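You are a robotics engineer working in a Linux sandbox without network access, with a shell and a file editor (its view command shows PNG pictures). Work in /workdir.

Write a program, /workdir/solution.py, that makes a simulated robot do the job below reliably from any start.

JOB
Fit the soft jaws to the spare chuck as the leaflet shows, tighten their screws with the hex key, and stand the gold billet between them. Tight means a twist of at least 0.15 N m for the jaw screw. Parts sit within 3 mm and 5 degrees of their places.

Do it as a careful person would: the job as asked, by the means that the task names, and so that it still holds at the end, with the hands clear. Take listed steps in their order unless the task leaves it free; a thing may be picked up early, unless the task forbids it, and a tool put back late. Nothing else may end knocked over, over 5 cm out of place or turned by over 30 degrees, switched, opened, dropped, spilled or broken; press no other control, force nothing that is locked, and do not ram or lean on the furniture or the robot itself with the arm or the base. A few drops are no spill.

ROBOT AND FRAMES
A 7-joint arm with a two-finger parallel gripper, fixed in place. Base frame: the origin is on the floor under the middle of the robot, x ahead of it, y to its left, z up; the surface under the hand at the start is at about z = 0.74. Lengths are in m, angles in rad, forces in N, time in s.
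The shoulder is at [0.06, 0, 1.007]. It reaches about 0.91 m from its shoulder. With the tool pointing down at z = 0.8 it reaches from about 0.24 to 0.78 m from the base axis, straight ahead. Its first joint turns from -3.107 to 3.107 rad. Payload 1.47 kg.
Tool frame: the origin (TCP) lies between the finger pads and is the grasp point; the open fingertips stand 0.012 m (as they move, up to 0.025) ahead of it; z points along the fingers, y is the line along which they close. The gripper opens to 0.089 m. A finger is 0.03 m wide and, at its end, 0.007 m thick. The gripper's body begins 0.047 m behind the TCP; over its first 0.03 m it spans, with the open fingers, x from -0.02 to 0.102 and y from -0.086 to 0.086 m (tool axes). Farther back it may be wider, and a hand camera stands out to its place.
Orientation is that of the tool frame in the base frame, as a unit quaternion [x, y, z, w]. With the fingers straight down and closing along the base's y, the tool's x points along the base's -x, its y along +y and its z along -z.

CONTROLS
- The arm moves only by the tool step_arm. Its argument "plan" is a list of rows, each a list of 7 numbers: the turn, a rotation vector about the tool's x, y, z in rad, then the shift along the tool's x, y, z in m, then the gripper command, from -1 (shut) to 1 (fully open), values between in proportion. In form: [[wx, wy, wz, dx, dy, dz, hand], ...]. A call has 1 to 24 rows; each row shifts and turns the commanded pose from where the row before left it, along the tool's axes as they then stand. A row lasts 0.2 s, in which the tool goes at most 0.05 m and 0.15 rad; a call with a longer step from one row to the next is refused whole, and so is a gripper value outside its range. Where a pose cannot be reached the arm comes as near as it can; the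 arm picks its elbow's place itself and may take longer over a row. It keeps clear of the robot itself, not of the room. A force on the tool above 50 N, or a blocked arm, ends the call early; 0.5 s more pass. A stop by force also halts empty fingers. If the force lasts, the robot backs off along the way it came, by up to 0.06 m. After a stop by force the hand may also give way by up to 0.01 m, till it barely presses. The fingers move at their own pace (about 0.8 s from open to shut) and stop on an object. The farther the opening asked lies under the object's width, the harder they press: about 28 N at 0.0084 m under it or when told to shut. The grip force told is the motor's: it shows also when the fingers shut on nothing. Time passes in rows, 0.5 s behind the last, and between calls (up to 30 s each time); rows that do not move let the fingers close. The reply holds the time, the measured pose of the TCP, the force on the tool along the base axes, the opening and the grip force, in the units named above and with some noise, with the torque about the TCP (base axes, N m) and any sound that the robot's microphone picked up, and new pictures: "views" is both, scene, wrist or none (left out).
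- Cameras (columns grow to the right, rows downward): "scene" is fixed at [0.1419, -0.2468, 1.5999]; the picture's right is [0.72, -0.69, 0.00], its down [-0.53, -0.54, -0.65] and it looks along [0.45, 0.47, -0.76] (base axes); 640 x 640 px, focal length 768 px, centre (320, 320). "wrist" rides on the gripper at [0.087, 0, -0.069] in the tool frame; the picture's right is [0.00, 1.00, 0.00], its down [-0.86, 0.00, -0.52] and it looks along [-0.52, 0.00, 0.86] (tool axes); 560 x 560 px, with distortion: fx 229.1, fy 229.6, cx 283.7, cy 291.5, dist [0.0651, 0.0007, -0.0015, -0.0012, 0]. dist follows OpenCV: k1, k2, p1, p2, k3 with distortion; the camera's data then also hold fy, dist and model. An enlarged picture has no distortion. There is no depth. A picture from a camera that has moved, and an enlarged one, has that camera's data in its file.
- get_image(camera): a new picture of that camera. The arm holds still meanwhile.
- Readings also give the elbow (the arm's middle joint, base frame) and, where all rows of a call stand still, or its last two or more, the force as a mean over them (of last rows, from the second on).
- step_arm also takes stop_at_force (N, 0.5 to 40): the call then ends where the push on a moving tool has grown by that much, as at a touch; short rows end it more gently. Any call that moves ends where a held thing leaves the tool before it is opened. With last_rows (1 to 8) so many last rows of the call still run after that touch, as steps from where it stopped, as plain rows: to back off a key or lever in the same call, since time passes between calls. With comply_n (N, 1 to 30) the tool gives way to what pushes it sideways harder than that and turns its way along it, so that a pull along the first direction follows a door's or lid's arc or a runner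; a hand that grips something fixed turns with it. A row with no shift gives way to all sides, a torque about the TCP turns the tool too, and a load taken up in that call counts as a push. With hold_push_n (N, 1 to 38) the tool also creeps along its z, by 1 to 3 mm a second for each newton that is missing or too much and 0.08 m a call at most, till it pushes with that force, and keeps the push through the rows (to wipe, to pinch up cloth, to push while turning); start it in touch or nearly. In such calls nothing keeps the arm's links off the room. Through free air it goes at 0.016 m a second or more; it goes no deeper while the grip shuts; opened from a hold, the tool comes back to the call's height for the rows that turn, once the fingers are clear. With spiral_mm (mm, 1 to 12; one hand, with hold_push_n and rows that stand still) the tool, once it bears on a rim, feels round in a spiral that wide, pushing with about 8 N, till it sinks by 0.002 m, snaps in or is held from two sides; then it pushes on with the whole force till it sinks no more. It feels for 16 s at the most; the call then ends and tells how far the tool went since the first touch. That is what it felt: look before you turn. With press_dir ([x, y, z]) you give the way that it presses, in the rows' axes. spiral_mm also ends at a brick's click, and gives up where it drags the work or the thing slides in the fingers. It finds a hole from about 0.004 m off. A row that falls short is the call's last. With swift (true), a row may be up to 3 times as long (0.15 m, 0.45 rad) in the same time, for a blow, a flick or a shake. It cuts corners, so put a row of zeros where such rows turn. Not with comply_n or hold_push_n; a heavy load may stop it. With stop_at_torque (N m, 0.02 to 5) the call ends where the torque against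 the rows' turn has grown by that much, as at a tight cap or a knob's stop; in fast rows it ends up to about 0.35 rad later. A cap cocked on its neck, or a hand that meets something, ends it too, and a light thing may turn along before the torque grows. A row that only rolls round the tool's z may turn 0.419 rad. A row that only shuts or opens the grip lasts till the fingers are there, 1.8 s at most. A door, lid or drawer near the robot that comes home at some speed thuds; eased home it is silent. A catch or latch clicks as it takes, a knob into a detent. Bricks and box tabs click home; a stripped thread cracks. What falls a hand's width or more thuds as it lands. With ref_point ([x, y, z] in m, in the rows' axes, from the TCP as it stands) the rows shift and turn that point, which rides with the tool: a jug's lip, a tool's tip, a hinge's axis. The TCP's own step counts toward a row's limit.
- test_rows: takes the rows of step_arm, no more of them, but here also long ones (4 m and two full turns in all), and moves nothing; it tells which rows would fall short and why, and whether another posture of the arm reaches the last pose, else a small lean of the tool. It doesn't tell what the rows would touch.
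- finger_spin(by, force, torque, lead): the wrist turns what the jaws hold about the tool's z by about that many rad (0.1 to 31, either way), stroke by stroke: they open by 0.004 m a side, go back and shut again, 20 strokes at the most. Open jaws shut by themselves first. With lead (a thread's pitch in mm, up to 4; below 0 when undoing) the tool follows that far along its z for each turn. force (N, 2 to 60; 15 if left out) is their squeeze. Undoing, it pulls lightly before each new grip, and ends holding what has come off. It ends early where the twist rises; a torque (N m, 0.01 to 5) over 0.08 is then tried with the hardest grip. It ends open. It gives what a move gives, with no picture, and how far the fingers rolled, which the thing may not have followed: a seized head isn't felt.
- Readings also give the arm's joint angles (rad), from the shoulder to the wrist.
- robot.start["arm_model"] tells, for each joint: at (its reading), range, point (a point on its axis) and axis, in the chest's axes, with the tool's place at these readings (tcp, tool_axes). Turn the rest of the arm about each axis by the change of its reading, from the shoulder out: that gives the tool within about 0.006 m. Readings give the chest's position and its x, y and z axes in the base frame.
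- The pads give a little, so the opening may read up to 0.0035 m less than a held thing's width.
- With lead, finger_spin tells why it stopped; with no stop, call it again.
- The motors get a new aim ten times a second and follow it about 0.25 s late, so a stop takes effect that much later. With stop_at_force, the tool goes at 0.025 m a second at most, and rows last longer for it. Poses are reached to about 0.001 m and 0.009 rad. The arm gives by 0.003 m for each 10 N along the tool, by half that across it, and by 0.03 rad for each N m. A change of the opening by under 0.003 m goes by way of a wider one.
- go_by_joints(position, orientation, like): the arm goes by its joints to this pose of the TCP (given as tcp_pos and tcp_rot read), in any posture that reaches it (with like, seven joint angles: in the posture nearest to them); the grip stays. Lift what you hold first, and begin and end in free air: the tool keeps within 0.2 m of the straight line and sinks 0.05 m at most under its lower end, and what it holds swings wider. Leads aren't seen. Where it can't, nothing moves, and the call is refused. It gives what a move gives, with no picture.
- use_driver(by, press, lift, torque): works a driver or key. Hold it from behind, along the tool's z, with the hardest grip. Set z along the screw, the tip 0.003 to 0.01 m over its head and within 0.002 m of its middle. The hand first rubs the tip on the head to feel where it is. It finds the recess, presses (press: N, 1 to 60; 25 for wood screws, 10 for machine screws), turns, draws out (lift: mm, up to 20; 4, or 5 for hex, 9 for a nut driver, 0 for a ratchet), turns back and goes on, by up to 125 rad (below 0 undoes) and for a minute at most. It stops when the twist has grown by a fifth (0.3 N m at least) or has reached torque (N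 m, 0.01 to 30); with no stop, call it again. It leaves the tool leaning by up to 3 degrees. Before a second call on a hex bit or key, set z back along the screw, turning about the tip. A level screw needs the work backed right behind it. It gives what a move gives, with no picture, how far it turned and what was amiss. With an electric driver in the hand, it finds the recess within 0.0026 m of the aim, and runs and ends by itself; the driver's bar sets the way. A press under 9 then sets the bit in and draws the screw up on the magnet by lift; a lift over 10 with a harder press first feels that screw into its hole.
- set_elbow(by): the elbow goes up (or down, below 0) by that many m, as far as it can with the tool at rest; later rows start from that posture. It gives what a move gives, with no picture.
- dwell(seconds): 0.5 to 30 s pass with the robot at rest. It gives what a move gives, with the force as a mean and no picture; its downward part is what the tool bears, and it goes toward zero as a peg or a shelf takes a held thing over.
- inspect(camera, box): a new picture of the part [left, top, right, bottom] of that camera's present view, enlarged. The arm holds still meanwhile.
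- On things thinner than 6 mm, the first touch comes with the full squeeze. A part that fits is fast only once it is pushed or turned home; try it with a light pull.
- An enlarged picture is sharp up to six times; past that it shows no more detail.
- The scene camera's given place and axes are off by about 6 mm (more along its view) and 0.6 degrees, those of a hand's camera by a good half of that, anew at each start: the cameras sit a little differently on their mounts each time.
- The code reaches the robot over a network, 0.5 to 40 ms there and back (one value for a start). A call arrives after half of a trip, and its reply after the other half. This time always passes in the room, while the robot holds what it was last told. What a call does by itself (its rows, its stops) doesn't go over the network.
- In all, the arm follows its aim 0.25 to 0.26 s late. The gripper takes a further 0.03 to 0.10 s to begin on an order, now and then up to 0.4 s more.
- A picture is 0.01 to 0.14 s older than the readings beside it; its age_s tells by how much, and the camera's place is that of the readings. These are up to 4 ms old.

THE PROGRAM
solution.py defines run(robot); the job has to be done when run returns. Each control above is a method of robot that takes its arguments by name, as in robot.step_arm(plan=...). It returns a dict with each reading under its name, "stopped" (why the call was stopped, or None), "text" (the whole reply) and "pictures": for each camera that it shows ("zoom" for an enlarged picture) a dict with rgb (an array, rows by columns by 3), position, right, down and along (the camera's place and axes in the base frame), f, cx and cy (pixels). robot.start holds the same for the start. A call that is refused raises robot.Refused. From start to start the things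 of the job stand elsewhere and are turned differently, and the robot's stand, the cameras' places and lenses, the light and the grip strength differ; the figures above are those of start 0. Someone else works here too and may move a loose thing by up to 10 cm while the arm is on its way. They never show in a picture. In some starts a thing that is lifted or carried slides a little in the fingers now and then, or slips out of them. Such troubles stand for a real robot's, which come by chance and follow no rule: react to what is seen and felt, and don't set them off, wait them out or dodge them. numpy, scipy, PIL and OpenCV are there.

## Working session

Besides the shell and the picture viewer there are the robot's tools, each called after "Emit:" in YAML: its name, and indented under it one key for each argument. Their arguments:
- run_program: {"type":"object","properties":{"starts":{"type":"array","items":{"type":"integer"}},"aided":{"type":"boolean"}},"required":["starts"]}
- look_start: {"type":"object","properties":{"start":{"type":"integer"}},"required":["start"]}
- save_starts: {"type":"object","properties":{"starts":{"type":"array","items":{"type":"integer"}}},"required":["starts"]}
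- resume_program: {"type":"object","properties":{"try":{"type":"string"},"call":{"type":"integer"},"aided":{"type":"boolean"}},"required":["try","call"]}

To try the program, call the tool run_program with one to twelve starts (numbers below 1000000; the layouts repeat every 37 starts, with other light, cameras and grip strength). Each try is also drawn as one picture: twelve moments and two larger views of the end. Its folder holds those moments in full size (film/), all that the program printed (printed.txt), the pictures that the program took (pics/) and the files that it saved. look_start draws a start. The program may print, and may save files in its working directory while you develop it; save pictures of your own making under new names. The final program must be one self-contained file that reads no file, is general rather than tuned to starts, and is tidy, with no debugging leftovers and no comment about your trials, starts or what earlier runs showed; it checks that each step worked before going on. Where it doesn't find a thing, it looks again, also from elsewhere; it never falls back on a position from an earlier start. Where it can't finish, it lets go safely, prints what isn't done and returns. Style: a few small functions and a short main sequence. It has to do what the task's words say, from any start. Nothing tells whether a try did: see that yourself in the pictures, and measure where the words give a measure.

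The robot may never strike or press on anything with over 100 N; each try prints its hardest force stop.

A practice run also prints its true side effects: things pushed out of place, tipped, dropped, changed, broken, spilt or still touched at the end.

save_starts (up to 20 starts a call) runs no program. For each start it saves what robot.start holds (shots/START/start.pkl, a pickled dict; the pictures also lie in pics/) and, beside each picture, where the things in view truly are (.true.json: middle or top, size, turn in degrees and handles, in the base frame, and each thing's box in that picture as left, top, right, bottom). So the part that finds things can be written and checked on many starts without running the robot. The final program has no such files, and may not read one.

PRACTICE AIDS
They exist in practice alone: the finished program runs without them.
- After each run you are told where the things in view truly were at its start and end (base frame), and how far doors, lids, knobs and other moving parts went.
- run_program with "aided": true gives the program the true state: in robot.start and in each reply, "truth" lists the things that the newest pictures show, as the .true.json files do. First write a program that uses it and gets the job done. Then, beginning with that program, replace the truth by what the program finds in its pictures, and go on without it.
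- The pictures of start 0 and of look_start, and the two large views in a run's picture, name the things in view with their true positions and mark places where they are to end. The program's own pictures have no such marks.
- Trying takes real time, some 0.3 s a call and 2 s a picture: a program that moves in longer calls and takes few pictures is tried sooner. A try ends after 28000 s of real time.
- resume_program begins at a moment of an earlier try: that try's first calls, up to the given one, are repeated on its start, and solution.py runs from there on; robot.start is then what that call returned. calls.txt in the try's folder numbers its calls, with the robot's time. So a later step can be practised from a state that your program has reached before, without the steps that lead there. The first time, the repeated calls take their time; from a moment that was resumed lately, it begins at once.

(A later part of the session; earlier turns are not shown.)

```bash
cd /workdir; cat src/a_geometry.py src/b_arm.py src/c_vision.py
```

```text
"""Fit the soft jaws to the spare chuck, tighten their screws and stand the billet between them."""
from contextlib import suppress
from dataclasses import dataclass, replace
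from functools import cached_property
from itertools import product

import cv2
import numpy as np
from numpy.linalg import inv, norm
from scipy.ndimage import gaussian_filter1d
from scipy.optimize import least_squares
from scipy.spatial import ConvexHull
from scipy.spatial.transform import Rotation


class Retry(Exception):
    """A step went wrong in a way that a fresh look may put right."""


# ---------------------------------------------------------------- geometry

def turn(vector):
    return Rotation.from_rotvec(vector).as_matrix()


def frame(position=(0, 0, 0), axes=np.eye(3)):
    """A pose, or a stack of poses for a stack of positions."""
    pose = np.tile(np.eye(4), np.shape(position)[:-1] + (1, 1))
    pose[..., :3, :3], pose[..., :3, 3] = axes, position
    return pose


def upright(x=0.0, y=0.0, z=0.0, yaw=0.0):
    return frame([x, y, z], turn([0, 0, yaw]))


def screwed(shift=(0, 0, 0), rotation=(0, 0, 0)):
    return frame(shift, turn(rotation))


def raised(pose, height):
    return frame([0, 0, height]) @ pose


def carry(pose, points):
    """Points in a pose's frame, in the outer frame; for a stack of poses, a stack of them."""
    return np.asarray(points) @ np.swapaxes(pose[..., :3, :3], -1, -2) + (pose[:3, 3] if pose.ndim == 2 else pose[:, None, :3, 3])


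def heading(pose):
    return np.arctan2(pose[1, 0], pose[0, 0])


def apart(a, b):
    """Distance and angle between two poses."""
    return norm(a[:3, 3] - b[:3, 3]), Rotation.from_matrix(a[:3, :3].T @ b[:3, :3]).magnitude()


def pointing_down(yaw, tilt=0.0):
    """Tool axes with the camera towards yaw; a positive tilt lifts the camera."""
    return turn([0, 0, yaw]) @ np.diag([1.0, -1, -1]) @ turn([0, tilt, 0])


def rod(radius, z0, z1, x=0.0, count=32):
    a = np.arange(count) * 2 * np.pi / count
    return np.array([[x + radius * np.cos(t), radius * np.sin(t), z] for z in (z0, z1) for t in a])


def block(x0, x1, half, z0, z1, bevel=0.0):
    return np.array([[x + sx * bevel * (k != 0), sy * (half - bevel * (k != 1)), z + sz * bevel * (k != 2)]
                     for x, sx in ((x0, 1), (x1, -1)) for sy in (-1, 1) for z, sz in ((z0, 1), (z1, -1))
                     for k in range(3)])


def lattice(low, high, spacing):
    """Points on the faces of a box."""
    lines = [np.linspace(a, b, int(np.ceil(abs(b - a) / spacing)) + 1) for a, b in zip(low, high)]
    points = np.stack(np.meshgrid(*lines), -1).reshape(-1, 3)
    return points[((points == low) | (points == high)).any(1)]


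# ---------------------------------------------------------------- the arm

SHOULDER = np.array([0.06, 0.0, 1.007])
REACH = 0.645
FLANGE = 0.2468
TWIST = 2.8
OPEN = 0.089


def fingertip(gap):
    """How far the fingertips stand ahead of the TCP at this opening."""
    return np.sqrt(0.055 ** 2 - (gap / 2 - 0.0085) ** 2) - 0.030


def to_polar(poses):
    """Bearing, radius, height, twist and the two parts of the lean of tool poses, as seen from the shoulder."""
    x, y, z = (poses[:, :3, 3] - SHOULDER * [1, 1, 0]).T
    bearing = np.arctan2(y, x)
    axes = turn(np.outer(-bearing, [0, 0, 1])) @ poses[:, :3, :3]
    hinge = np.cross([0, 0, -1], axes[:, :, 2])
    lean = hinge / np.sinc(np.arccos(np.clip(-axes[:, 2, 2], -0.99, 1)) / np.pi)[:, None]
    level = turn(-lean) @ axes
    return np.c_[bearing, np.hypot(x, y), z, np.arctan2(level[:, 1, 0], level[:, 0, 0]), lean[:, :2]]


def from_polar(row):
    bearing, radius, z, twist, *lean = row
    return upright(*SHOULDER[:2], 0, bearing) @ frame([radius, 0, z], turn([*lean, 0]) @ pointing_down(twist))


def wrists(poses):
    """Where the arm's wrist is at these tool poses, as seen from the shoulder."""
    along = poses[:, :3, 2]
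    flange = poses[:, :3, 3] - FLANGE * along - SHOULDER
    across = flange - along * (flange * along).sum(1, keepdims=True)
    return flange - 0.076 * across / norm(across, axis=1, keepdims=True)


def bends(poses):
    """How far the tool points under the line of the forearm. Near zero, small moves swing the joints widely."""
    wrist = wrists(poses)
    span = norm(wrist, axis=1)
    slope = np.arcsin(wrist[:, 2] / span) - np.arccos(np.minimum((span ** 2 + 0.0347) / (0.7024 * span), 1)) - 0.2225
    outward = (poses[:, :2, 2] * wrist[:, :2]).sum(1) / norm(wrist[:, :2], axis=1)
    return slope - np.arctan2(poses[:, 2, 2], outward)


def reachable(poses):
    _, radius, _, twist, roll, _ = to_polar(poses).T
    return ((norm(wrists(poses), axis=1) < REACH) & (radius > 0.22) & (bends(poses) > 0.15)
            & (np.abs(twist) < TWIST - np.abs(roll) / 2))


def bearing_of(point):
    return np.arctan2(point[1] - SHOULDER[1], point[0] - SHOULDER[0])


def fingers(gap, shut):
    """Points on each finger as the hand closes from gap to shut."""
    y, tip = gap / 2, fingertip(shut)
    finger = np.r_[lattice((-0.015, y, tip - 0.012), (0.015, y + 0.007, tip), 0.0076),
                   lattice((-0.015, y, tip - 0.030), (0.015, y + 0.007, tip - 0.020), 0.015),
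                   lattice((-0.011, y + 0.018, tip - 0.030), (0.011, y + 0.018, tip - 0.015), 0.011),
                   lattice((-0.018, y + 0.008, tip - 0.050), (0.018, y + 0.020, tip - 0.038), 0.018)]
    return [finger, finger * [1, -1, 1]]


def hand_shape(gap, shut):
    """Points on the whole hand, and how far each is to stay from other things."""
    y = gap / 2
    knuckles = list(product((-0.008, 0.008), (-y - 0.042, -y - 0.03, y + 0.03, y + 0.042), [fingertip(shut) - 0.052]))
    pair = np.vstack([*fingers(gap, shut), knuckles])
    body = np.r_[lattice((-0.02, -y - 0.042, -0.077), (0.02, y + 0.042, -0.047), 0.03),
                 lattice((0.065, -0.025, -0.105), (0.108, 0.025, -0.047), 0.025),
                 lattice((-0.04, -0.065, -0.15), (0.04, 0.065, -0.08), 0.04),
                 lattice((-0.068, -0.03, -0.15), (-0.06, 0.03, -0.095), 0.03),
                 lattice((-0.045, -0.045, -0.24), (0.045, 0.045, -0.19), 0.05)]
    return np.r_[pair, body, [[0, 0, -FLANGE]]], np.r_[np.full(len(pair), 0.0019), np.full(len(body), 0.005), 0.115]


def line(start, end, step):
    """Poses along the straight way from start to end, one for each row."""
    distance, angle = apart(start, end)
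    count = int(max(distance / step, angle / 0.1)) + 1
    rotation = Rotation.from_matrix(start[:3, :3].T @ end[:3, :3]).as_rotvec()
    return [frame(start[:3, 3] + s * (end - start)[:3, 3], start[:3, :3] @ turn(s * rotation))
            for s in np.arange(1, count + 1) / count]


def sweep(corners, pace=1.0):
    """Poses along a way round the shoulder through these polar corners, one for each row."""
    path = []
    for a, b in zip(corners, corners[1:]):
        d = b - a
        length = norm([d[0] * max(a[1], b[1]), d[1], d[2]])
        count = int(max(length / 0.04, (abs(d[0]) + norm(d[3:])) / 0.125) / pace) + 1
        path += [from_polar(a + d * s / count) for s in range(1, count + 1)]


class Arm:
    """Keeps track of the measured pose, the commanded one from which the rows count, and the load in tool terms."""

    def __init__(self, robot):
        self.robot, self.hand, self.mount, self.load = robot, 1.0, np.eye(4), None
        self.note(robot.start)
        self.aim = self.pose
        self.lens = robot.start["pictures"]["wrist"]
        self.camera = inv(self.pose) @ View(self.lens).pose

    def note(self, reply):
        self.reply, self.gap, self.joints = reply, reply["finger_gap"], reply["joint angles"]
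        self.pose = frame(reply["tcp_pos"], Rotation.from_quat(reply["tcp_rot"]).as_matrix())
        if self.hand > -1 or self.gap < 0.003:
            self.load = None

    def act(self, control, **arguments):
        """Call a control that leaves the tool at a place of its own choosing."""
        self.note(getattr(self.robot, control)(**arguments))
        self.aim = self.pose

    def lift_elbow(self):
        """Bring the elbow back up if it has wandered to the side."""
        if abs(self.joints[2]) > 0.6:
            self.act("set_elbow", by=0.3)

    def askew(self):
        """Whether the joints have wandered far from the plain elbow-up posture."""
        return abs(self.joints[2]) > 1.0 or abs(self.joints[4]) > 2.0 or self.joints[5] < 0

    def polar(self):
        """The commanded pose in polar terms, with the twist on the side that the last joint is on."""
        row = to_polar(self.aim[None])[0]
        row[3] += 2 * np.pi * np.round((-self.joints[6] - row[3]) / (2 * np.pi))
        return row

    def follow(self, path, **limits):
        """Go through these poses; False if the arm was stopped or fell short."""
        for first in range(0, len(path), 24):
            rows = []
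            for pose in path[first:first + 24]:
                step, self.aim = inv(self.aim) @ pose, pose
                rows.append([*Rotation.from_matrix(step[:3, :3]).as_rotvec().tolist(), *step[:3, 3].tolist(), self.hand])
            self.note(self.robot.step_arm(plan=rows, **limits))
            if self.reply["stopped"] or "out of reach" in self.reply["text"] or apart(self.pose, self.aim)[0] > 0.03:
                self.aim = self.pose
                return False
        return True

    def move(self, pose, step=0.03, **limits):
        return self.follow(line(self.aim, pose, step), **limits)

    def settle(self, pose, within=0.0004):
        """Go to a pose and take out what the joints miss it by; False if the tool bears on something."""
        self.move(pose)
        for _ in range(12):
            if norm(self.reply["contact_force"]) > 7:
                return False
            miss = (pose - self.pose)[:3, 3]
            twist = Rotation.from_matrix(self.pose[:3, :3].T @ pose[:3, :3]).as_rotvec()
            if norm(miss * [1, 1, 0.5]) < within and norm(twist) < 0.01:
                break
            self.move(frame(0.7 * miss) @ self.aim @ screwed(rotation=0.5 * twist))
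        return True

    def grip(self, gap):
        self.hand = float(np.clip(2 * gap / OPEN - 1, -1, 1))
        self.note(self.robot.step_arm(plan=[[0, 0, 0, 0, 0, 0, self.hand]]))

    def photograph(self, box):
        self.note(self.robot.dwell(seconds=0.5))
        return View(self.robot.inspect(camera="wrist", box=box)["pictures"]["zoom"], self.mount)

    def look_at(self, points, margin):
        """An enlarged picture of these points and of a margin round them, blank where the fingers or the load are."""
        local = carry(inv(self.pose @ self.camera), points)
        pixels = local[:, :2] / local[:, 2:] * self.lens["f"] + [self.lens["cx"], self.lens["cy"]]
        edge = len(self.lens["rgb"]) - 1
        half = np.clip(np.ptp(pixels, axis=0).max() / 2 + margin * self.lens["f"] / local[:, 2].mean(), 46, edge / 2)
        middle = np.clip((pixels.min(0) + pixels.max(0)) / 2, half, edge - half)
        view = self.photograph([int(v) for v in (*(middle - half), *(middle + half))])
        cargo = [carry(self.load.pose, self.load.kind.parts[0][0])] if self.load else []
        for corners in fingers(self.gap, self.gap) + cargo:
            view.blank(carry(self.pose, corners))
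        return view

    def viewpoint(self, point, axes, distance):
        """The tool pose from which the camera has this point ahead of the fingers, at this distance."""
        return frame(point - axes @ (self.camera[:3, 3] + distance * np.array([-0.22, 0, 0.975])), axes)


# ---------------------------------------------------------------- seeing

CHANCE = np.random.default_rng(0)


class View:
    """A picture without distortion, and the camera that took it."""

    def __init__(self, picture, mount=np.eye(4)):
        self.rgb = cv2.GaussianBlur(picture["rgb"].astype(np.float32), (0, 0), 0.7)
        axes = np.stack([picture["right"], picture["down"], picture["along"]], 1)
        self.told = frame(picture["position"], Rotation.from_matrix(axes).as_matrix())
        self.pose = self.told @ mount
        self.focal, self.centre = picture["f"], np.array([picture["cx"], picture["cy"]])
        self.tints = {}

    def project(self, points):
        local = (np.asarray(points) - self.pose[:3, 3]) @ self.pose[:3, :3]
        return local[..., :2] / np.maximum(local[..., 2:], 0.001) * self.focal + self.centre

    def blank(self, corners):
        cv2.fillConvexPoly(self.rgb, cv2.convexHull(self.project(corners).astype(np.int32)), [np.nan] * 3)

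    def point_at(self, pixel, z):
        ray = self.pose[:3, :3] @ [*(pixel - self.centre) / self.focal, 1]
        return self.pose[:3, 3] + ray * (z - self.pose[2, 3]) / ray[2]

    def grain(self, point):
        """Metres for each pixel at a point."""
        return max((point - self.pose[:3, 3]) @ self.pose[:3, 2], 0.02) / self.focal

    def tint(self, name):
        """A picture of ratios, so that its steps depend neither on brightness nor on colour cast."""
        if name not in self.tints:
            r, g, b = np.log(self.rgb + 12).transpose(2, 0, 1)
            light = (r + g + b) / 3
            self.tints[name] = {"dark": -light, "either": light, "gold": g - b, "red": r - g,
                                "steel": b - r + light / 2, "pale": b - r,
                                "blue": np.maximum(b - r, -0.15), "wood": 2 * (2 * r - g - b)}[name]
        return self.tints[name]


def sample(image, pixels):
    pixels = (pixels - 0.5).astype(np.float32)
    return cv2.remap(image, pixels[..., 0], pixels[..., 1], cv2.INTER_LINEAR,
                     borderMode=cv2.BORDER_CONSTANT, borderValue=np.nan)


def rim(pixels, spacing):
    """Points along the hull of these pixels, as blends of them, and the outward normals there."""
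    a = cv2.convexHull(pixels.astype(np.float32), returnPoints=False)[:, 0]
    b = np.roll(a, -1)
    length = norm(pixels[b] - pixels[a], axis=1) + 1e-9
    ends = np.cumsum(length)
    count = int(np.clip(ends[-1] / spacing, 16, 120))
    at = (np.arange(count) + 0.5) * ends[-1] / count
    side = np.searchsorted(ends, at)
    share = ((ends[side] - at) / length[side])[:, None]
    unit = np.eye(len(pixels))
    normal = ((pixels[b] - pixels[a]) / length[:, None])[side] @ [[0, -1], [1, 0]]
    return share * unit[a[side]] + (1 - share) * unit[b[side]], normal


def outlines(view, shapes, spacing=5.0):
    """For each convex shape (corners, tint) the part of its rim that borders on none of the others."""
    pixels = [view.project(corners) for corners, _ in shapes]
    rims = [rim(p, spacing) for p in pixels]
    for k, (blend, normal) in enumerate(rims):
        free = np.ones(len(blend), bool)
        for j, (other, outward) in enumerate(rims):
            if j != k and "either" not in (shapes[k][1], shapes[j][1]):
                beyond = (blend @ pixels[k] + 1.5 * normal)[:, None] - other @ pixels[j]
                free &= (beyond * outward).sum(2).max(1) > 0
        if free.any():
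            yield k, blend[free], normal[free]


def find_steps(view, tint, pixels, normal, reach):
    """Offset and strength of the sharpest step in a tint along each normal."""
    offsets = np.arange(-np.ceil(reach) - 3, np.ceil(reach) + 3.1, 0.5)
    tangent = normal @ [[0, 1], [-1, 0]]
    profile = np.mean([sample(view.tint(tint), (pixels + t * tangent)[:, None] + offsets[:, None] * normal[:, None])
                       for t in (-1.5, 0, 1.5)], 0)
    slope = np.nan_to_num(-2 * gaussian_filter1d(profile, 1.5, axis=1, order=1, mode="nearest", truncate=3))
    slope = np.abs(slope) if tint == "either" else slope
    liking = np.exp(-0.5 * (offsets / reach) ** 2) * (np.abs(offsets) <= reach + 0.5)
    best = np.clip(np.argmax(slope * liking, 1), 1, len(offsets) - 2)
    before, peak, after = (slope[np.arange(len(best)), best + d] for d in (-1, 0, 1))
    shift = np.clip(0.5 * (after - before) / np.maximum(2 * peak - before - after, 1e-6), -1, 1)
    return offsets[best] + 0.5 * shift, peak


def fit(views, shapes_at, spread, reaches, mount_at=None):
    """The parameters that lay the outlines of shapes_at(x) on edges, and the share of those in view that finds one.

    The parameters start at zero and are expected within spread; mount_at(x) also lets the camera's mount vary.
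    """
    spread = np.asarray(spread, float)

    def misses(x):
        for view in views if mount_at else ():
            view.pose = view.told @ mount_at(x)
        shapes = shapes_at(x)
        return np.concatenate([((view.project(blend @ shapes[k][0]) - edge) * normal).sum(1) * grain
                               for view, k, blend, normal, edge, grain in edges])

    x = np.zeros(len(spread))
    for reach in reaches:
        shapes, edges, weights, slack, in_view = shapes_at(x), [], [], [], []
        for view in views:
            for k, blend, normal in outlines(view, shapes):
                corners, tint = shapes[k]
                grain, pixels = view.grain(corners.mean(0)), view.project(blend @ corners)
                offset, strength = find_steps(view, tint, pixels, normal, max(reach / grain, 1.5))
                edges.append((view, k, blend, normal, pixels + offset[:, None] * normal, grain))
                weights += list(np.clip((strength - 0.005) / 0.015, 0, 1))
                slack += [max(0.0005, grain)] * len(pixels)
                in_view += list(np.isfinite(sample(view.tint(tint), pixels[None])[0]))
        x = least_squares(lambda x: np.r_[misses(x) * weights, 0.0003 * x / spread], x, x_scale=spread,
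                          loss="cauchy", f_scale=max(reach / 4, 0.00015), max_nfev=10).x
        share = np.mean((np.abs(misses(x)) < slack) * weights) / max(np.mean(in_view), 0.5)
    return x, share


def standing_out(view, shapes, width, moves=np.eye(4)[None], unseen=0.0):
    """How well each bit of the shapes' outline stands out, from -1 to 1, after each of these small moves."""
    scores = []
    for k, blend, normal in outlines(view, shapes, 8.0):
        corners, tint = shapes[k]
        pixels = view.project(carry(moves, blend @ corners))
        across = normal * max(width / view.grain(corners.mean(0)), 1.3)
        step = sample(view.tint(tint), pixels - across) - sample(view.tint(tint), pixels + across)
        scores.append(np.nan_to_num(np.tanh((np.abs(step) if tint == "either" else step) / 0.2), nan=unseen))
    return np.hstack(scores)


def contrasts(views, thing, width=0.0015):
    return np.array([standing_out(view, thing.shapes(), width).mean() for view in views])


def search(views, candidates, span, width):
    """The candidate thing that stands out best when shifted by up to span."""
    steps = np.arange(-span, span + width / 2, width)
    shifts = np.array([[x, y, 0] for x in steps for y in steps])
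    scores = np.array([sum(standing_out(view, thing.shapes(), width, frame(shifts), 0.4).mean(1) for view in views)
                       for thing in candidates])
    best, shift = np.unravel_index(scores.argmax(), scores.shape)
    return candidates[best].moved(*shifts[shift])


def refine(views, thing, reaches=(0.002, 0.001, 0.0005)):
    """The thing shifted and turned on its support to match the views, and the share of its outline that does."""
    x, share = fit(views, lambda x: thing.moved(x[0], x[1], 0, x[2]).shapes(), [0.005, 0.005, 0.2], reaches)
    return thing.moved(x[0], x[1], 0, x[2]), share


def evidence(views, thing, width=0.0007, moves=np.eye(4)[None]):
    """How much more of a thing's outline stands out in these views than not, after each of these small moves."""
    shapes = thing.shapes()
    return sum((standing_out(view, shapes, width, moves, 0.25) - 0.35).sum(1) for view in views)


def tumble(views, things):
    """The best match in any pose, bred from these rough ones by ever smaller chance changes."""
    size = np.ptp(things[0].kind.corners, axis=0).max()
    for scale in np.geomspace(1, 0.08, 12):
        spread, width = scale * np.array([0.008] * 3 + [np.clip(0.02 / size, 0.25, 0.5)] * 3), max(0.003 * scale, 0.0007)
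        for thing in things[:]:
            moves = thing.tips(CHANCE.normal(0, spread, (200, 6)))
            things = things + [Thing(thing.kind, move @ thing.pose) for move in moves[evidence(views, thing, width, moves).argsort()[-2:]]]
        things = sorted(things, key=lambda thing: -evidence(views, thing, width)[0])[:8]
    best, shapes = things[0], things[0].shapes()
    x, _ = fit(views, lambda x: [(carry(best.tips(x[None])[0], corners), tint) for corners, tint in shapes],
               [0.003] * 3 + [0.1] * 3, (0.0015, 0.0007))
    return Thing(best.kind, best.tips(x[None])[0] @ best.pose)
```

```bash
cd /workdir; cat src/d_things.py src/e_edges.py src/h_plan.py
```

```text
# ---------------------------------------------------------------- the things of the job

NOMINAL_FACE = 0.806
# Heights over the chuck's face and distances from its middle.
TABLE, MASTER_TOP, KEY_FOOT, STEP, JAW_TOP = -0.066, 0.014, 0.006, 0.028, 0.044
SCREW_LOOSE, SCREW_HOME = 0.0123, 0.0045
HOLE, POCKET, COUNTERBORE = 0.040, 0.063, 0.008
HOLE_FLOOR, RACK_HOLES = 0.006, (-0.046, 0, 0.046)


@dataclass(frozen=True, eq=False)
class Kind:
    """A sort of thing: convex parts in its own frame (z up, origin at its foot), each with the tint that marks it."""
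    name: str
    parts: list
    turns: int = 1            # how many turns about z look alike; 0 if it is round
    holds: tuple = ()         # the boxes that the pads can take it by: two corners, and the turns of the closing line
    flips: bool = False       # whether its two ends look alike
    falls: tuple = ()         # turns that lay it on its other sides
    stand: object = None      # the kind of stand in whose hole it is kept
    holes: tuple = ()         # if it is such a stand, where along x its holes are

    @cached_property
    def corners(self):
        return np.vstack([corners for corners, _ in self.parts])

    @cached_property
    def skin(self):
        return np.vstack([lattice(corners.min(0), corners.max(0), 0.012) for corners, _ in self.parts])

    @cached_property
    def height(self):
        return self.corners[:, 2].max()

    @cached_property
    def hulls(self):
        return [ConvexHull(corners) if tint == "steel" else None for corners, tint in self.parts]


@dataclass(frozen=True, eq=False)
class Thing:
    kind: Kind
    pose: np.ndarray
    sunk: float = 0.0         # how deep its foot is in a hole
    wobbly: bool = False      # whether that hole lets it lean

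    def corners(self):
        return carry(self.pose, self.kind.corners)

    def middle(self):
        corners = self.corners()
        return (corners.min(0) + corners.max(0)) / 2

    def stands_up(self):
        return self.pose[2, 2] > 0.98 or self.wobbly

    def plain(self):
        """Of the frames in which the thing looks the same, the one nearest to upright; lying, its top faces the robot."""
        pose = self.pose
        if self.kind.flips and pose[:3, 2] @ (SHOULDER + [0, 0, 3] - pose[:3, 3]) < 0:
            pose = pose @ screwed([0, 0, self.kind.height], [np.pi, 0, 0])
        if not self.kind.turns:
            pose = pose @ upright(yaw=np.arctan2(-pose[2, 1], -pose[2, 0]))
        return replace(self, pose=pose)

    def moved(self, x, y, z=0.0, yaw=0.0):
        """The thing shifted and turned; of a wobbly one, only the top shifts."""
        if self.wobbly:
            height = 0.9 * self.kind.height
            return replace(self, pose=frame(self.pose[:3, 3], turn([-y / height, x / height, yaw]) @ self.pose[:3, :3]))
        pivot = self.middle()
        return replace(self, pose=upright(*pivot + [x, y, z], yaw) @ frame(-pivot) @ self.pose)

    def tips(self, changes):
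        """The moves that shift and turn the thing so about the middle of its main part."""
        pivot = carry(self.pose, self.kind.parts[0][0].mean(0))
        return screwed(pivot + changes[:, :3], changes[:, 3:]) @ frame(-pivot)

    def solids(self):
        for corners, _ in self.kind.parts:
            low, high = corners.min(0), corners.max(0)
            yield solid(self.pose @ frame((low + high) / 2), (high - low) / 2, rounded=self.kind.turns == 0)

    def shapes(self):
        """What a camera can make out. Bright steel mirrors the bench in all faces but the upper ones."""
        up = np.round(self.pose[2, :3] / np.abs(self.pose[2, :3]).max() * 0.501)
        shapes = []
        for (corners, tint), hull in zip(self.kind.parts, self.kind.hulls):
            if hull:
                corners = corners[np.unique(hull.simplices[hull.equations[:, :3] @ up > 0.75])]
            if len(corners) and (tint != "either" or (corners @ up).min() >= (self.kind.corners @ up).max()):
                shapes.append((carry(self.pose, np.maximum(corners, [-1, -1, self.sunk or -1])), tint))
        if self.kind is SCREW and self.sunk > RACK.height:
            shapes.append((carry(self.pose, rod(COUNTERBORE, self.sunk, self.sunk)), "dark"))
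        return shapes


def solid(pose, half, rounded=False):
    """A box, or an upright cylinder, as an obstacle."""
    return inv(pose), np.array(half), half[0] * rounded


def distances(points, solids, slack=0.0):
    """The distance of each point from each solid, zero inside; the solids count as wider by the slack."""
    into, half, radius = map(np.array, zip(*solids))
    half, radius = half + slack * norm(into[:, :3, :2], axis=2), radius + slack * (radius > 0)
    beyond = np.abs(np.tensordot(points, into[:, :3, :3], (-1, 2)) + into[:, :3, 3]) - half
    across = np.hypot(np.maximum(beyond[..., 0] + radius, 0), np.maximum(beyond[..., 1] + radius, 0)) - radius
    return np.hypot(np.maximum(across, 0), np.maximum(beyond[..., 2], 0))


def resting(kind, point, rotation=(0, 0, 0)):
    """A thing of this kind, turned so, that rests with its middle over a point; upright, it is in its stand."""
    thing = Thing(kind, screwed(rotation=rotation))
    if kind.stand and not any(rotation):
        return Thing(kind, frame(point + np.array([0, 0, HOLE_FLOOR])), kind.stand.height - HOLE_FLOOR)
    return thing.moved(*point - np.array([*thing.middle()[:2], thing.corners()[:, 2].min()]))


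def threefold(corners, tint):
    return [(carry(upright(yaw=k * 2 * np.pi / 3), corners), tint) for k in range(3)]


NOSE = np.array([[x, side * y, z] for x, y in ((-0.027, 0.008), (-0.017, 0.0146)) for side in (-1, 1) for z in (0, 0.014)])
CHUCK = Kind("chuck", threefold(block(0.0262, 0.0815, 0.014, 0, MASTER_TOP, 0.0008), "dark")
             + threefold(rod(0.0076, 0, 0, -0.058), "dark"), 3)
LEAFLET = Kind("leaflet", [(np.array([[x, y, x * 1.6] for x in (0, 0.08) for y in (-0.21, 0.21)]), "pale")])
RACK = Kind("screw rack", [(block(-0.07, 0.07, 0.025, 0, 0.028, 0.0015), "wood")]
            + [(rod(0.0044, 0.028, 0.028, x), "either") for x in RACK_HOLES], 2, holes=RACK_HOLES)
HOLDER = Kind("key holder", [(block(-0.032, 0.032, 0.032, 0, 0.040, 0.0015), "blue"),
                             (rod(0.0044, 0.040, 0.040), "either")], 4, holes=(0,))
QUARTER = np.pi / 2
ALONG_X, ALONG_Y = [(0, 0, QUARTER), (0, 0, -QUARTER)], [(0, 0, 0), (0, 0, np.pi)]
ALONG_Z, ALL_ROUND = [(QUARTER, 0, 0), (-QUARTER, 0, 0)], [(0, 0, k * np.pi / 6) for k in range(12)]
KEY = Kind("key", [(block(-0.011, 0.011, 0.006, 0, 0.018, 0.0014), "gold")], 2, flips=True,
           holds=[((-0.011, -0.006, 0.002), (0.011, 0.006, 0.018), ALONG_Y + ALONG_X),
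                  ((-0.011, -0.006, 0), (0.011, 0.006, 0.018), ALONG_Z)],
           falls=((QUARTER, 0, 0), (0, QUARTER, 0)))
JAW = Kind("soft jaw", [(block(-0.0167, 0.0397, 0.0147, 0, 0.030), "steel"), (NOSE, "steel"),
                        (rod(COUNTERBORE, 0.030, 0.030), "either"), (block(0.0115, 0.0345, 0.0065, 0, 0), "either")], 1,
           holds=[((-0.017, -0.015, 0.010), (0.040, 0.015, 0.030), ALONG_Y + ALONG_X),
                  ((-0.027, -0.008, 0), (0.040, 0.008, 0.014), ALONG_X),
                  ((-0.017, -0.015, 0), (0.040, 0.015, 0.030), ALONG_Z)],
           falls=((QUARTER, 0, 0), (-QUARTER, 0, 0), (np.pi, 0, 0), (0, QUARTER, 0)))
SCREW = Kind("screw", [(rod(0.0064, 0.035, 0.0428), "dark"), (rod(0.0039, 0, 0.035), "dark")], 0, stand=RACK,
             holds=[((-0.0065, -0.0065, 0.035), (0.0065, 0.0065, 0.043), ALL_ROUND)], falls=((0, 1.5, 0),))
HEX_KEY = Kind("hex key", [(block(-0.04, 0.04, 0.009, 0.097, 0.116, 0.003), "red"),
                           (rod(0.0035, 0, 0.097, count=6), "dark")], 2, stand=HOLDER,
               holds=[((-0.04, -0.009, 0.097), (0.04, 0.009, 0.116), ALONG_Y + ALONG_X),
                      ((-0.0033, -0.003, 0.060), (0.0033, 0.003, 0.085), ALONG_X)], falls=((QUARTER, 0, 0), (0, QUARTER, 0)))
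SHAFT = Kind("hex key", HEX_KEY.parts[1:], 0)
BILLET = Kind("billet", [(np.r_[rod(0.022, 0.001, 0.059), rod(0.021, 0, 0.060)], "gold")], 0, flips=True,
              holds=[((-0.022, -0.022, 0.030), (0.022, 0.022, 0.060), ALL_ROUND)], falls=((0, QUARTER, 0),))
STOCK = {HOLDER: 1, RACK: 1, HEX_KEY: 1, BILLET: 1, JAW: 3, KEY: 3, SCREW: 3}
# Distance from the chuck's middle, height of the foot, and how deep the thing engages there.
PLACES = {KEY: (POCKET, KEY_FOOT, 0.008), JAW: (HOLE, MASTER_TOP, 0.010),
          SCREW: (HOLE, SCREW_LOOSE, JAW_TOP - SCREW_LOOSE), BILLET: (0.0, STEP, JAW_TOP - STEP)}


# ---------------------------------------------------------------- steel on steel

def creases(corners):
    """Bits of a convex part's edges: middle, extent and the normals of the faces on either side."""
    hull = ConvexHull(corners)
    for face, k in np.argwhere(hull.neighbors > np.arange(len(hull.neighbors))[:, None]):
        normals = hull.equations[[face, hull.neighbors[face, k]], :3]
        a, b = corners[np.delete(hull.simplices[face], k)]
        count = round(norm(b - a) / 0.012 + 0.4) if normals[0] @ normals[1] < 0.9 else 0
        yield from ((a + (s + 0.5) * (b - a) / count, (b - a) / count, *normals) for s in range(count))


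def edge_field(view, smear):
    """The edges in a picture, faint or strong, as doubled directions that are smeared by so many pixels."""
    across, down = (cv2.Sobel(np.log(view.rgb + 12), -1, *order) for order in ((1, 0), (0, 1)))
    field = np.dstack([(down ** 2 - across ** 2).sum(2), -2 * (across * down).sum(2)])
    return cv2.GaussianBlur(np.nan_to_num(field / (norm(field, axis=2, keepdims=True) + 0.02)), (0, 0), smear) * smear


def alignment(view, wires, poses, smear):
    """For each pose, how much of the wires in sight lies along edges of the picture."""
    grain, scores = view.grain(poses[0, :3, 3]), []
    field = edge_field(view, max(smear / grain, 2))
    for some in np.array_split(poses, len(poses) // 5000 + 1):
        middle, extent, *normals = (wires[:, k] @ some[:, :3, :3].transpose(0, 2, 1) for k in range(4))
        middle = middle + some[:, None, :3, 3]
        facing = np.maximum(*[((view.pose[:3, 3] - middle) * normal).sum(2) for normal in normals]) > 0
        pixels = view.project(middle)
        x, y = (view.project(middle + extent) - pixels).transpose(2, 0, 1)
        agreed = (np.nan_to_num(sample(field, pixels)) * np.dstack([x * x - y * y, 2 * x * y])).sum(2)
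        scores.append((agreed * facing / (np.hypot(x, y) + 1e-6)).sum(1) * grain)
    return np.concatenate(scores)


def trace_jaw(bench, views):
    """The best match of a soft jaw that leans any way on the chuck, bred from chance poses, and its alignment."""
    def possible(poses):
        room = distances(poses[:, :3, 3], bench.solids()).min(1)
        return poses[(room > 0.008) & (room < 0.025)]

    core = JAW.parts[0][0].mean(0)
    wires = np.array([bit for part in (JAW.parts[0][0], NOSE, rod(COUNTERBORE, 0.0299, 0.03, count=8)) for bit in creases(part - core)])
    twins = np.array([screwed(rotation=[k * QUARTER, 0, 0]) @ upright(yaw=yaw) for k in range(4) for yaw in (0, np.pi)])
    spots = carry(bench.chuck, CHANCE.uniform([-0.075, -0.075, 0], [0.075, 0.075, 0.07], (250000, 3)))
    poses = possible(frame(spots, Rotation.random(len(spots), random_state=CHANCE).as_matrix()))
    for scale in np.geomspace(1, 0.1, 14):
        scores = np.mean([alignment(view, wires, poses, 0.004 * scale) for view in views], 0)
        poses = poses[np.argsort(-scores)]
        cells = np.round(np.c_[poses[:, :3, 3] / 0.012, np.abs(poses[:, :3, 0]) / 0.4] / scale)
        best = poses[np.sort(np.unique(cells, axis=0, return_index=True)[1])[:int(20 + 200 * scale ** 2)], None]
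        changes = CHANCE.normal(0, scale * np.array([0.004] * 3 + [0.15] * 3), (60, 6))
        poses = possible((best @ np.r_[twins, screwed(changes[:, :3], changes[:, 3:])]).reshape(-1, 4, 4))
    return Thing(JAW, best[0, 0] @ frame(-core)), scores.max()


# ---------------------------------------------------------------- planning

HOVER = 0.048
SPARE = 0.010
DROP_IN = 0.009
THIN = 0.009              # a hold this thin lets the thing swing, so it won't do for aiming at a hole
SMALL_TILTS, ALL_TILTS = np.radians([0, -10, 10, -20, 20]), np.radians(np.arange(-180, 180, 5))


@dataclass
class Plan:
    thing: Thing
    grasp: np.ndarray         # the tool in the thing's frame
    width: float
    goal: Thing


def laden(arm):
    """Points on the hand and its load, and how far each is to stay from other things."""
    points, margins = hand_shape(arm.gap, arm.gap)
    cargo = carry(arm.load.pose, arm.load.kind.skin) if arm.load else points[:0]
    return np.r_[points, cargo], np.r_[margins, np.zeros(len(cargo))]


def route(arm, bench, goal):
    """The lowest way to a tool pose that is within reach and keeps the hand and its load clear; empty if there is none."""
    start, end, ends = arm.polar(), to_polar(goal[None])[0], np.array([arm.aim, goal])
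    needed = min(0.015, bench.clearance(ends, *laden(arm)).min() - 0.001)
    ways = [[start, end]]
    for rise, radius in product((0, 0.03, 0.06, 0.1, 0.15), (1, 0.62, 0.5)):
        z = min(max(start[2], end[2]) + rise, 1.15)
        ways.append([start, *[np.r_[p[0], min(p[1], radius), z, p[3:]] for p in (start, end)], end])
    for way in ways:
        path = sweep(way)
        if norm(wrists(path), axis=1).max() < REACH + 0.003 and bends(path).min() > min(0.2, bends(ends).min() - 0.1):
            if bench.clearance(sweep(way, 0.3), *laden(arm)).min() >= needed:
                return path
    return []


def travel(arm, bench, goal):
    """Go to a tool pose; where the tool leans, the elbow is lifted now and then on the way."""
    arm.lift_elbow()
    path = route(arm, bench, goal)
    if not len(path):
        bench.snags.append(goal)
        raise Retry("there is no clear way")
    count = 8 if path[:, 2, 2].max() > -0.9 else 24
    for first in range(0, len(path), count):
        if not arm.follow(path[first:first + count]):
            raise Retry(arm.reply["stopped"] or "the arm fell short")
        arm.lift_elbow()


def withdraw(arm, bench):
    """Lift the hand clear of everything."""
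    arm.move(raised(arm.aim, 0.03), 0.012)
    with suppress(Retry):
        travel(arm, bench, from_polar([heading(bench.chuck), 0.42, 1.1, 0, 0, 0]))
    tidy_posture(arm, heading(bench.chuck))


def visit(arm, bench, poses):
    """Go to the first of these tool poses that is easy to get to; False if there is none."""
    if arm.askew() and not arm.load:
        withdraw(arm, bench)
    for pose in poses[reachable(poses) & (bends(poses) > 0.3) & (bench.clearance(poses, *laden(arm)) > 0.015)][:3]:
        with suppress(Retry):
            travel(arm, bench, pose)
            return True
    return False


def grasps(kind, hold, axes):
    """Grasps with these tool axes at many depths: the tool poses, the width held and how much the pads cover."""
    low, high = np.array(hold)
    spots = np.stack(np.meshgrid(*np.linspace(low, high, 17).T), -1).reshape(-1, 3)
    spots = (spots - (low + high) / 2) @ axes
    if kind.turns:
        width = np.ptp(spots[:, 1])
    else:
        width, spots = high[0] - low[0], spots[norm((spots @ axes.T)[:, :2], axis=1) < 0.3 * high[0]]
    options = list(product(np.linspace(-1, 1.5, 21) * spots[:, 2].max(), (0, -0.004, 0.004, -0.008, 0.008, -0.012, 0.012)))
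    poses = [frame((low + high) / 2, axes) @ frame([side, 0, depth - fingertip(width)]) for depth, side in options]
    cover = [np.mean((np.abs(spots[:, 0] - side) <= 0.015) & (spots[:, 2] <= depth + 1e-6) & (spots[:, 2] > depth - 0.036))
             * (1 - 15 * abs(side)) * (1 + depth) for depth, side in options]
    return np.array(poses), width, np.array(cover) / max(cover)


def strain(pose):
    """How awkward a tool pose is."""
    _, _, _, twist, *lean = to_polar(pose[None])[0]
    if norm(lean) > 1.1 or abs(twist) > TWIST:
        return np.inf
    cramp, stretch = 0.45 - bends(pose[None])[0], norm(wrists(raised(pose, HOVER)[None])) - REACH + 0.015
    return 1.5 * norm(lean) + 0.02 * twist ** 2 + 3 * max(cramp, 0) + 30 * np.clip(stretch, 0, 0.02)


def usable(bench, poses, width, but=None, slack=0.0):
    """Which of these tool poses can be reached from above, with room to open the fingers, and have not failed before."""
    good = reachable(poses) & reachable(frame([0, 0, HOVER]) @ poses)
    for snag in bench.snags:
        good &= (norm((poses - snag)[:, :2, 3], axis=1) > 0.02) | (norm((poses - snag)[:, :3, :3], axis=(1, 2)) > 0.2)
    if good.any():
        good[good] = bench.clearance(poses[good], *hand_shape(min(width + SPARE, OPEN), width), but, slack) > 0
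    return good


def choose(bench, things, goals, tilts, least_cover=0.25):
    """The easiest way to take one of the things to one of the goals with a single grasp, or None."""
    kind, options, best, least = things[0].kind, [], None, np.inf
    for thing, (*hold, closings), tilt in product(things, kind.holds, tilts):
        for closing in closings:
            anchor = frame(np.mean(hold, 0), turn(closing) @ pointing_down(0, tilt))
            cost = strain(thing.pose @ anchor) + 0.8 * (kind.turns and closing not in ALONG_Y)
            if cost < np.inf:
                options.append((cost, thing, hold, anchor))
    for cost, thing, hold, anchor in sorted(options, key=lambda option: option[0]):
        if cost > least:
            break
        poses, width, cover = grasps(kind, hold, anchor[:3, :3])
        good = cover >= least_cover
        good[good] = usable(bench, thing.pose @ poses[good], width)
        poses = poses[good]
        cover = cover[good] * np.where(usable(bench, thing.pose @ poses, width, thing, 0.003), 1, 0.3) if good.any() else []
        ends = [goal for goal in goals if good.any() and (width > THIN or not goal.sunk)]
        for extra, goal in sorted(((strain(goal.pose @ anchor) + 2 * cant(goal), goal) for goal in ends), key=lambda pair: pair[0]):
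            if cost + extra - np.log(cover.max()) >= least:
                break
            both = cover * usable(bench, goal.pose @ poses, width, thing)
            if both.any() and cost + extra - np.log(both.max()) < least:
                best, least = Plan(thing, poses[both.argmax()], width, goal), cost + extra - np.log(both.max())
    return best


def cant(thing):
    """How far a thing is from lying flat on one of its sides."""
    return np.arccos(min(np.abs(thing.pose[2, :3]).max(), 1))


def free_spot(bench, thing):
    """A place on the table near a thing, within easy reach and with room all round."""
    spots = carry(bench.chuck, [[x, y, TABLE] for x in np.arange(-0.18, 0.1, 0.02) for y in np.arange(-0.4, 0.41, 0.02)])
    room = distances(spots + [0, 0, 0.006], bench.solids(thing)[1:]).min(1)
    radius = norm((spots - SHOULDER)[:, :2], axis=1)
    return spots[np.argmax(10 * np.minimum(room, 0.1) - 5 * np.maximum(np.abs(radius - 0.56) - 0.08, 0)
                           - norm(spots - thing.middle(), axis=1))]


def variants(places):
    """The poses in which things at these places look the same."""
    return [replace(place, pose=place.pose @ upright(yaw=yaw)) for place in places
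            for yaw in np.arange(0, 6.28, 2 * np.pi / (place.kind.turns or 12))]


def slots(bench, kind):
    """Lists of places, the better first, in the empty holes that take a thing of this kind."""
    def empty(stand):
        return [hole for hole in bench.holes(stand) if all(norm(hole - t.pose[:3, 3]) > 0.012 for t in bench.rivals(kind))]

    if kind is SCREW:
        yield variants([Thing(SCREW, raised(frame(hole), DROP_IN), RACK.height - HOLE_FLOOR - DROP_IN) for hole in empty(RACK)])
    if kind is HEX_KEY:
        for stand, yaws in ((HOLDER, [0]), (RACK, np.arange(0, 6.28, np.pi / 6)), (HOLDER, np.arange(0, 6.28, np.pi / 6))):
            yield [Thing(HEX_KEY, upright(*hole, (bench.key_yaw or 0) + yaw), stand.height - HOLE_FLOOR, stand is RACK)
                   for hole in empty(stand) for yaw in yaws]


def stopovers(bench, thing):
    """Lists of places, the better first, where a thing can be put to be taken anew."""
    kind, spot = thing.kind, free_spot(bench, thing)
    yaws = bearing_of(spot) + np.radians([45, -45, 135, -135, 75, -75, 105, -105, 15, -15, 165, -165])
    yield from slots(bench, kind)
    if not kind.stand:
        cants = [(0, 0, 0)] + [(0.4, 0, 0), (-0.4, 0, 0), (0, 0.4, 0), (0, -0.4, 0)] * (not thing.stands_up())
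        yield [resting(kind, spot, cant).moved(0, 0, 0, yaw) for cant in cants for yaw in yaws]
    if not thing.stands_up():
        lying = [resting(kind, spot, np.array(kind.falls[0]) * more) for more in (1, -1, 1.25, -1.25)]
        as_it_is = [resting(kind, spot, Rotation.from_matrix(thing.pose[:3, :3]).as_rotvec())]
        for ways in (lying, as_it_is):
            yield [t.moved(0, 0, 0, bearing_of(spot) + yaw - np.arctan2(-t.pose[1, 2], -t.pose[0, 2]))
                   for t in ways for yaw in (0.9, -0.9, 1.3, -1.3)]
        yield [t.moved(0, 0, 0, yaw) for t in as_it_is + lying for yaw in yaws]


def plan_stopover(bench, thing):
    """The way to the best other place where a thing can be put to be taken anew, or None."""
    for places in stopovers(bench, thing) if choose(bench, [thing], [thing], ALL_TILTS) else ():
        plan = choose(bench, [thing], [p for p in places if norm(p.pose - thing.pose) > 0.05], ALL_TILTS)
        if plan:
            return plan


def drag_merit(bench, thing, shift):
    """How much room and ease of reach a thing has after sliding by a shift; -inf if it would run into something."""
    foot, end = thing.corners()[:, 2].min(), thing.middle() + shift
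    walls = [(into, half, radius) for into, half, radius in bench.solids(thing)
             if inv(into)[2, 3] + np.abs(into[:3, 2]) @ half > foot + 0.004]
    room = distances(carry(thing.pose, thing.kind.skin) + np.linspace(0, shift, 12)[:, None], walls).min(2)
    freedom = np.minimum(room, 0.003).sum(1)
    if freedom.min() < freedom[0] - 0.002:
        return -np.inf
    falls = distances(np.r_[end[:2], foot], bench.solids(thing)).min() > 0.015
    remote = max(abs(norm((end - SHOULDER)[:2]) - 0.52) - 0.12, 0)
    return 10 * min(room[-1].min(), 0.035) - 4 * remote - 0.5 * norm(shift) - 0.3 * falls


def ridge(thing):
    """Points on top of a thing's chief parts: their middles first, then towards their ends."""
    for share, (corners, _) in product((0, 0.7, -0.7), thing.kind.parts[:2]):
        placed = carry(thing.pose, corners)
        spread = (placed - placed.mean(0))[:, :2]
        length = np.linalg.svd(spread)[2][0]
        yield np.r_[placed.mean(0)[:2] + share * length * (spread @ length).max(), placed[:, 2].max()]


def plan_drag(bench, thing):
    """A tool pose with the shut fingertips on top of a thing, and the best shift by which they can drag it, or None."""
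    stances = [frame(axes=pointing_down(bearing_of(thing.middle()) + twist, tilt)) @ frame([0.015 * np.sign(tilt), 0, -fingertip(0)])
               for twist in np.arange(-2.4, 2.5, 0.4) for tilt in (0, 0.35, -0.35, 0.7, -0.7, 1.0)]
    touches = np.array([pose for top in ridge(thing) for pose in sorted(frame(top) @ stances, key=strain)])
    touches = touches[usable(bench, touches, -SPARE, thing)]
    shifts = [length * np.array([np.cos(a), np.sin(a), 0]) for a in np.arange(0, 6.28, np.pi / 12)
              for length in (0.015, 0.03, 0.05, 0.08, 0.14)]
    merits = np.array([drag_merit(bench, thing, shift) for shift in shifts])
    for k in np.argsort(-merits)[:np.isfinite(merits).sum() if len(touches) else 0]:
        good = np.all([usable(bench, frame(share * shifts[k]) @ touches, -SPARE, thing) for share in (0.25, 0.5, 0.75, 1)], 0)
        if good.any():
            return touches[good][0], shifts[k]
```

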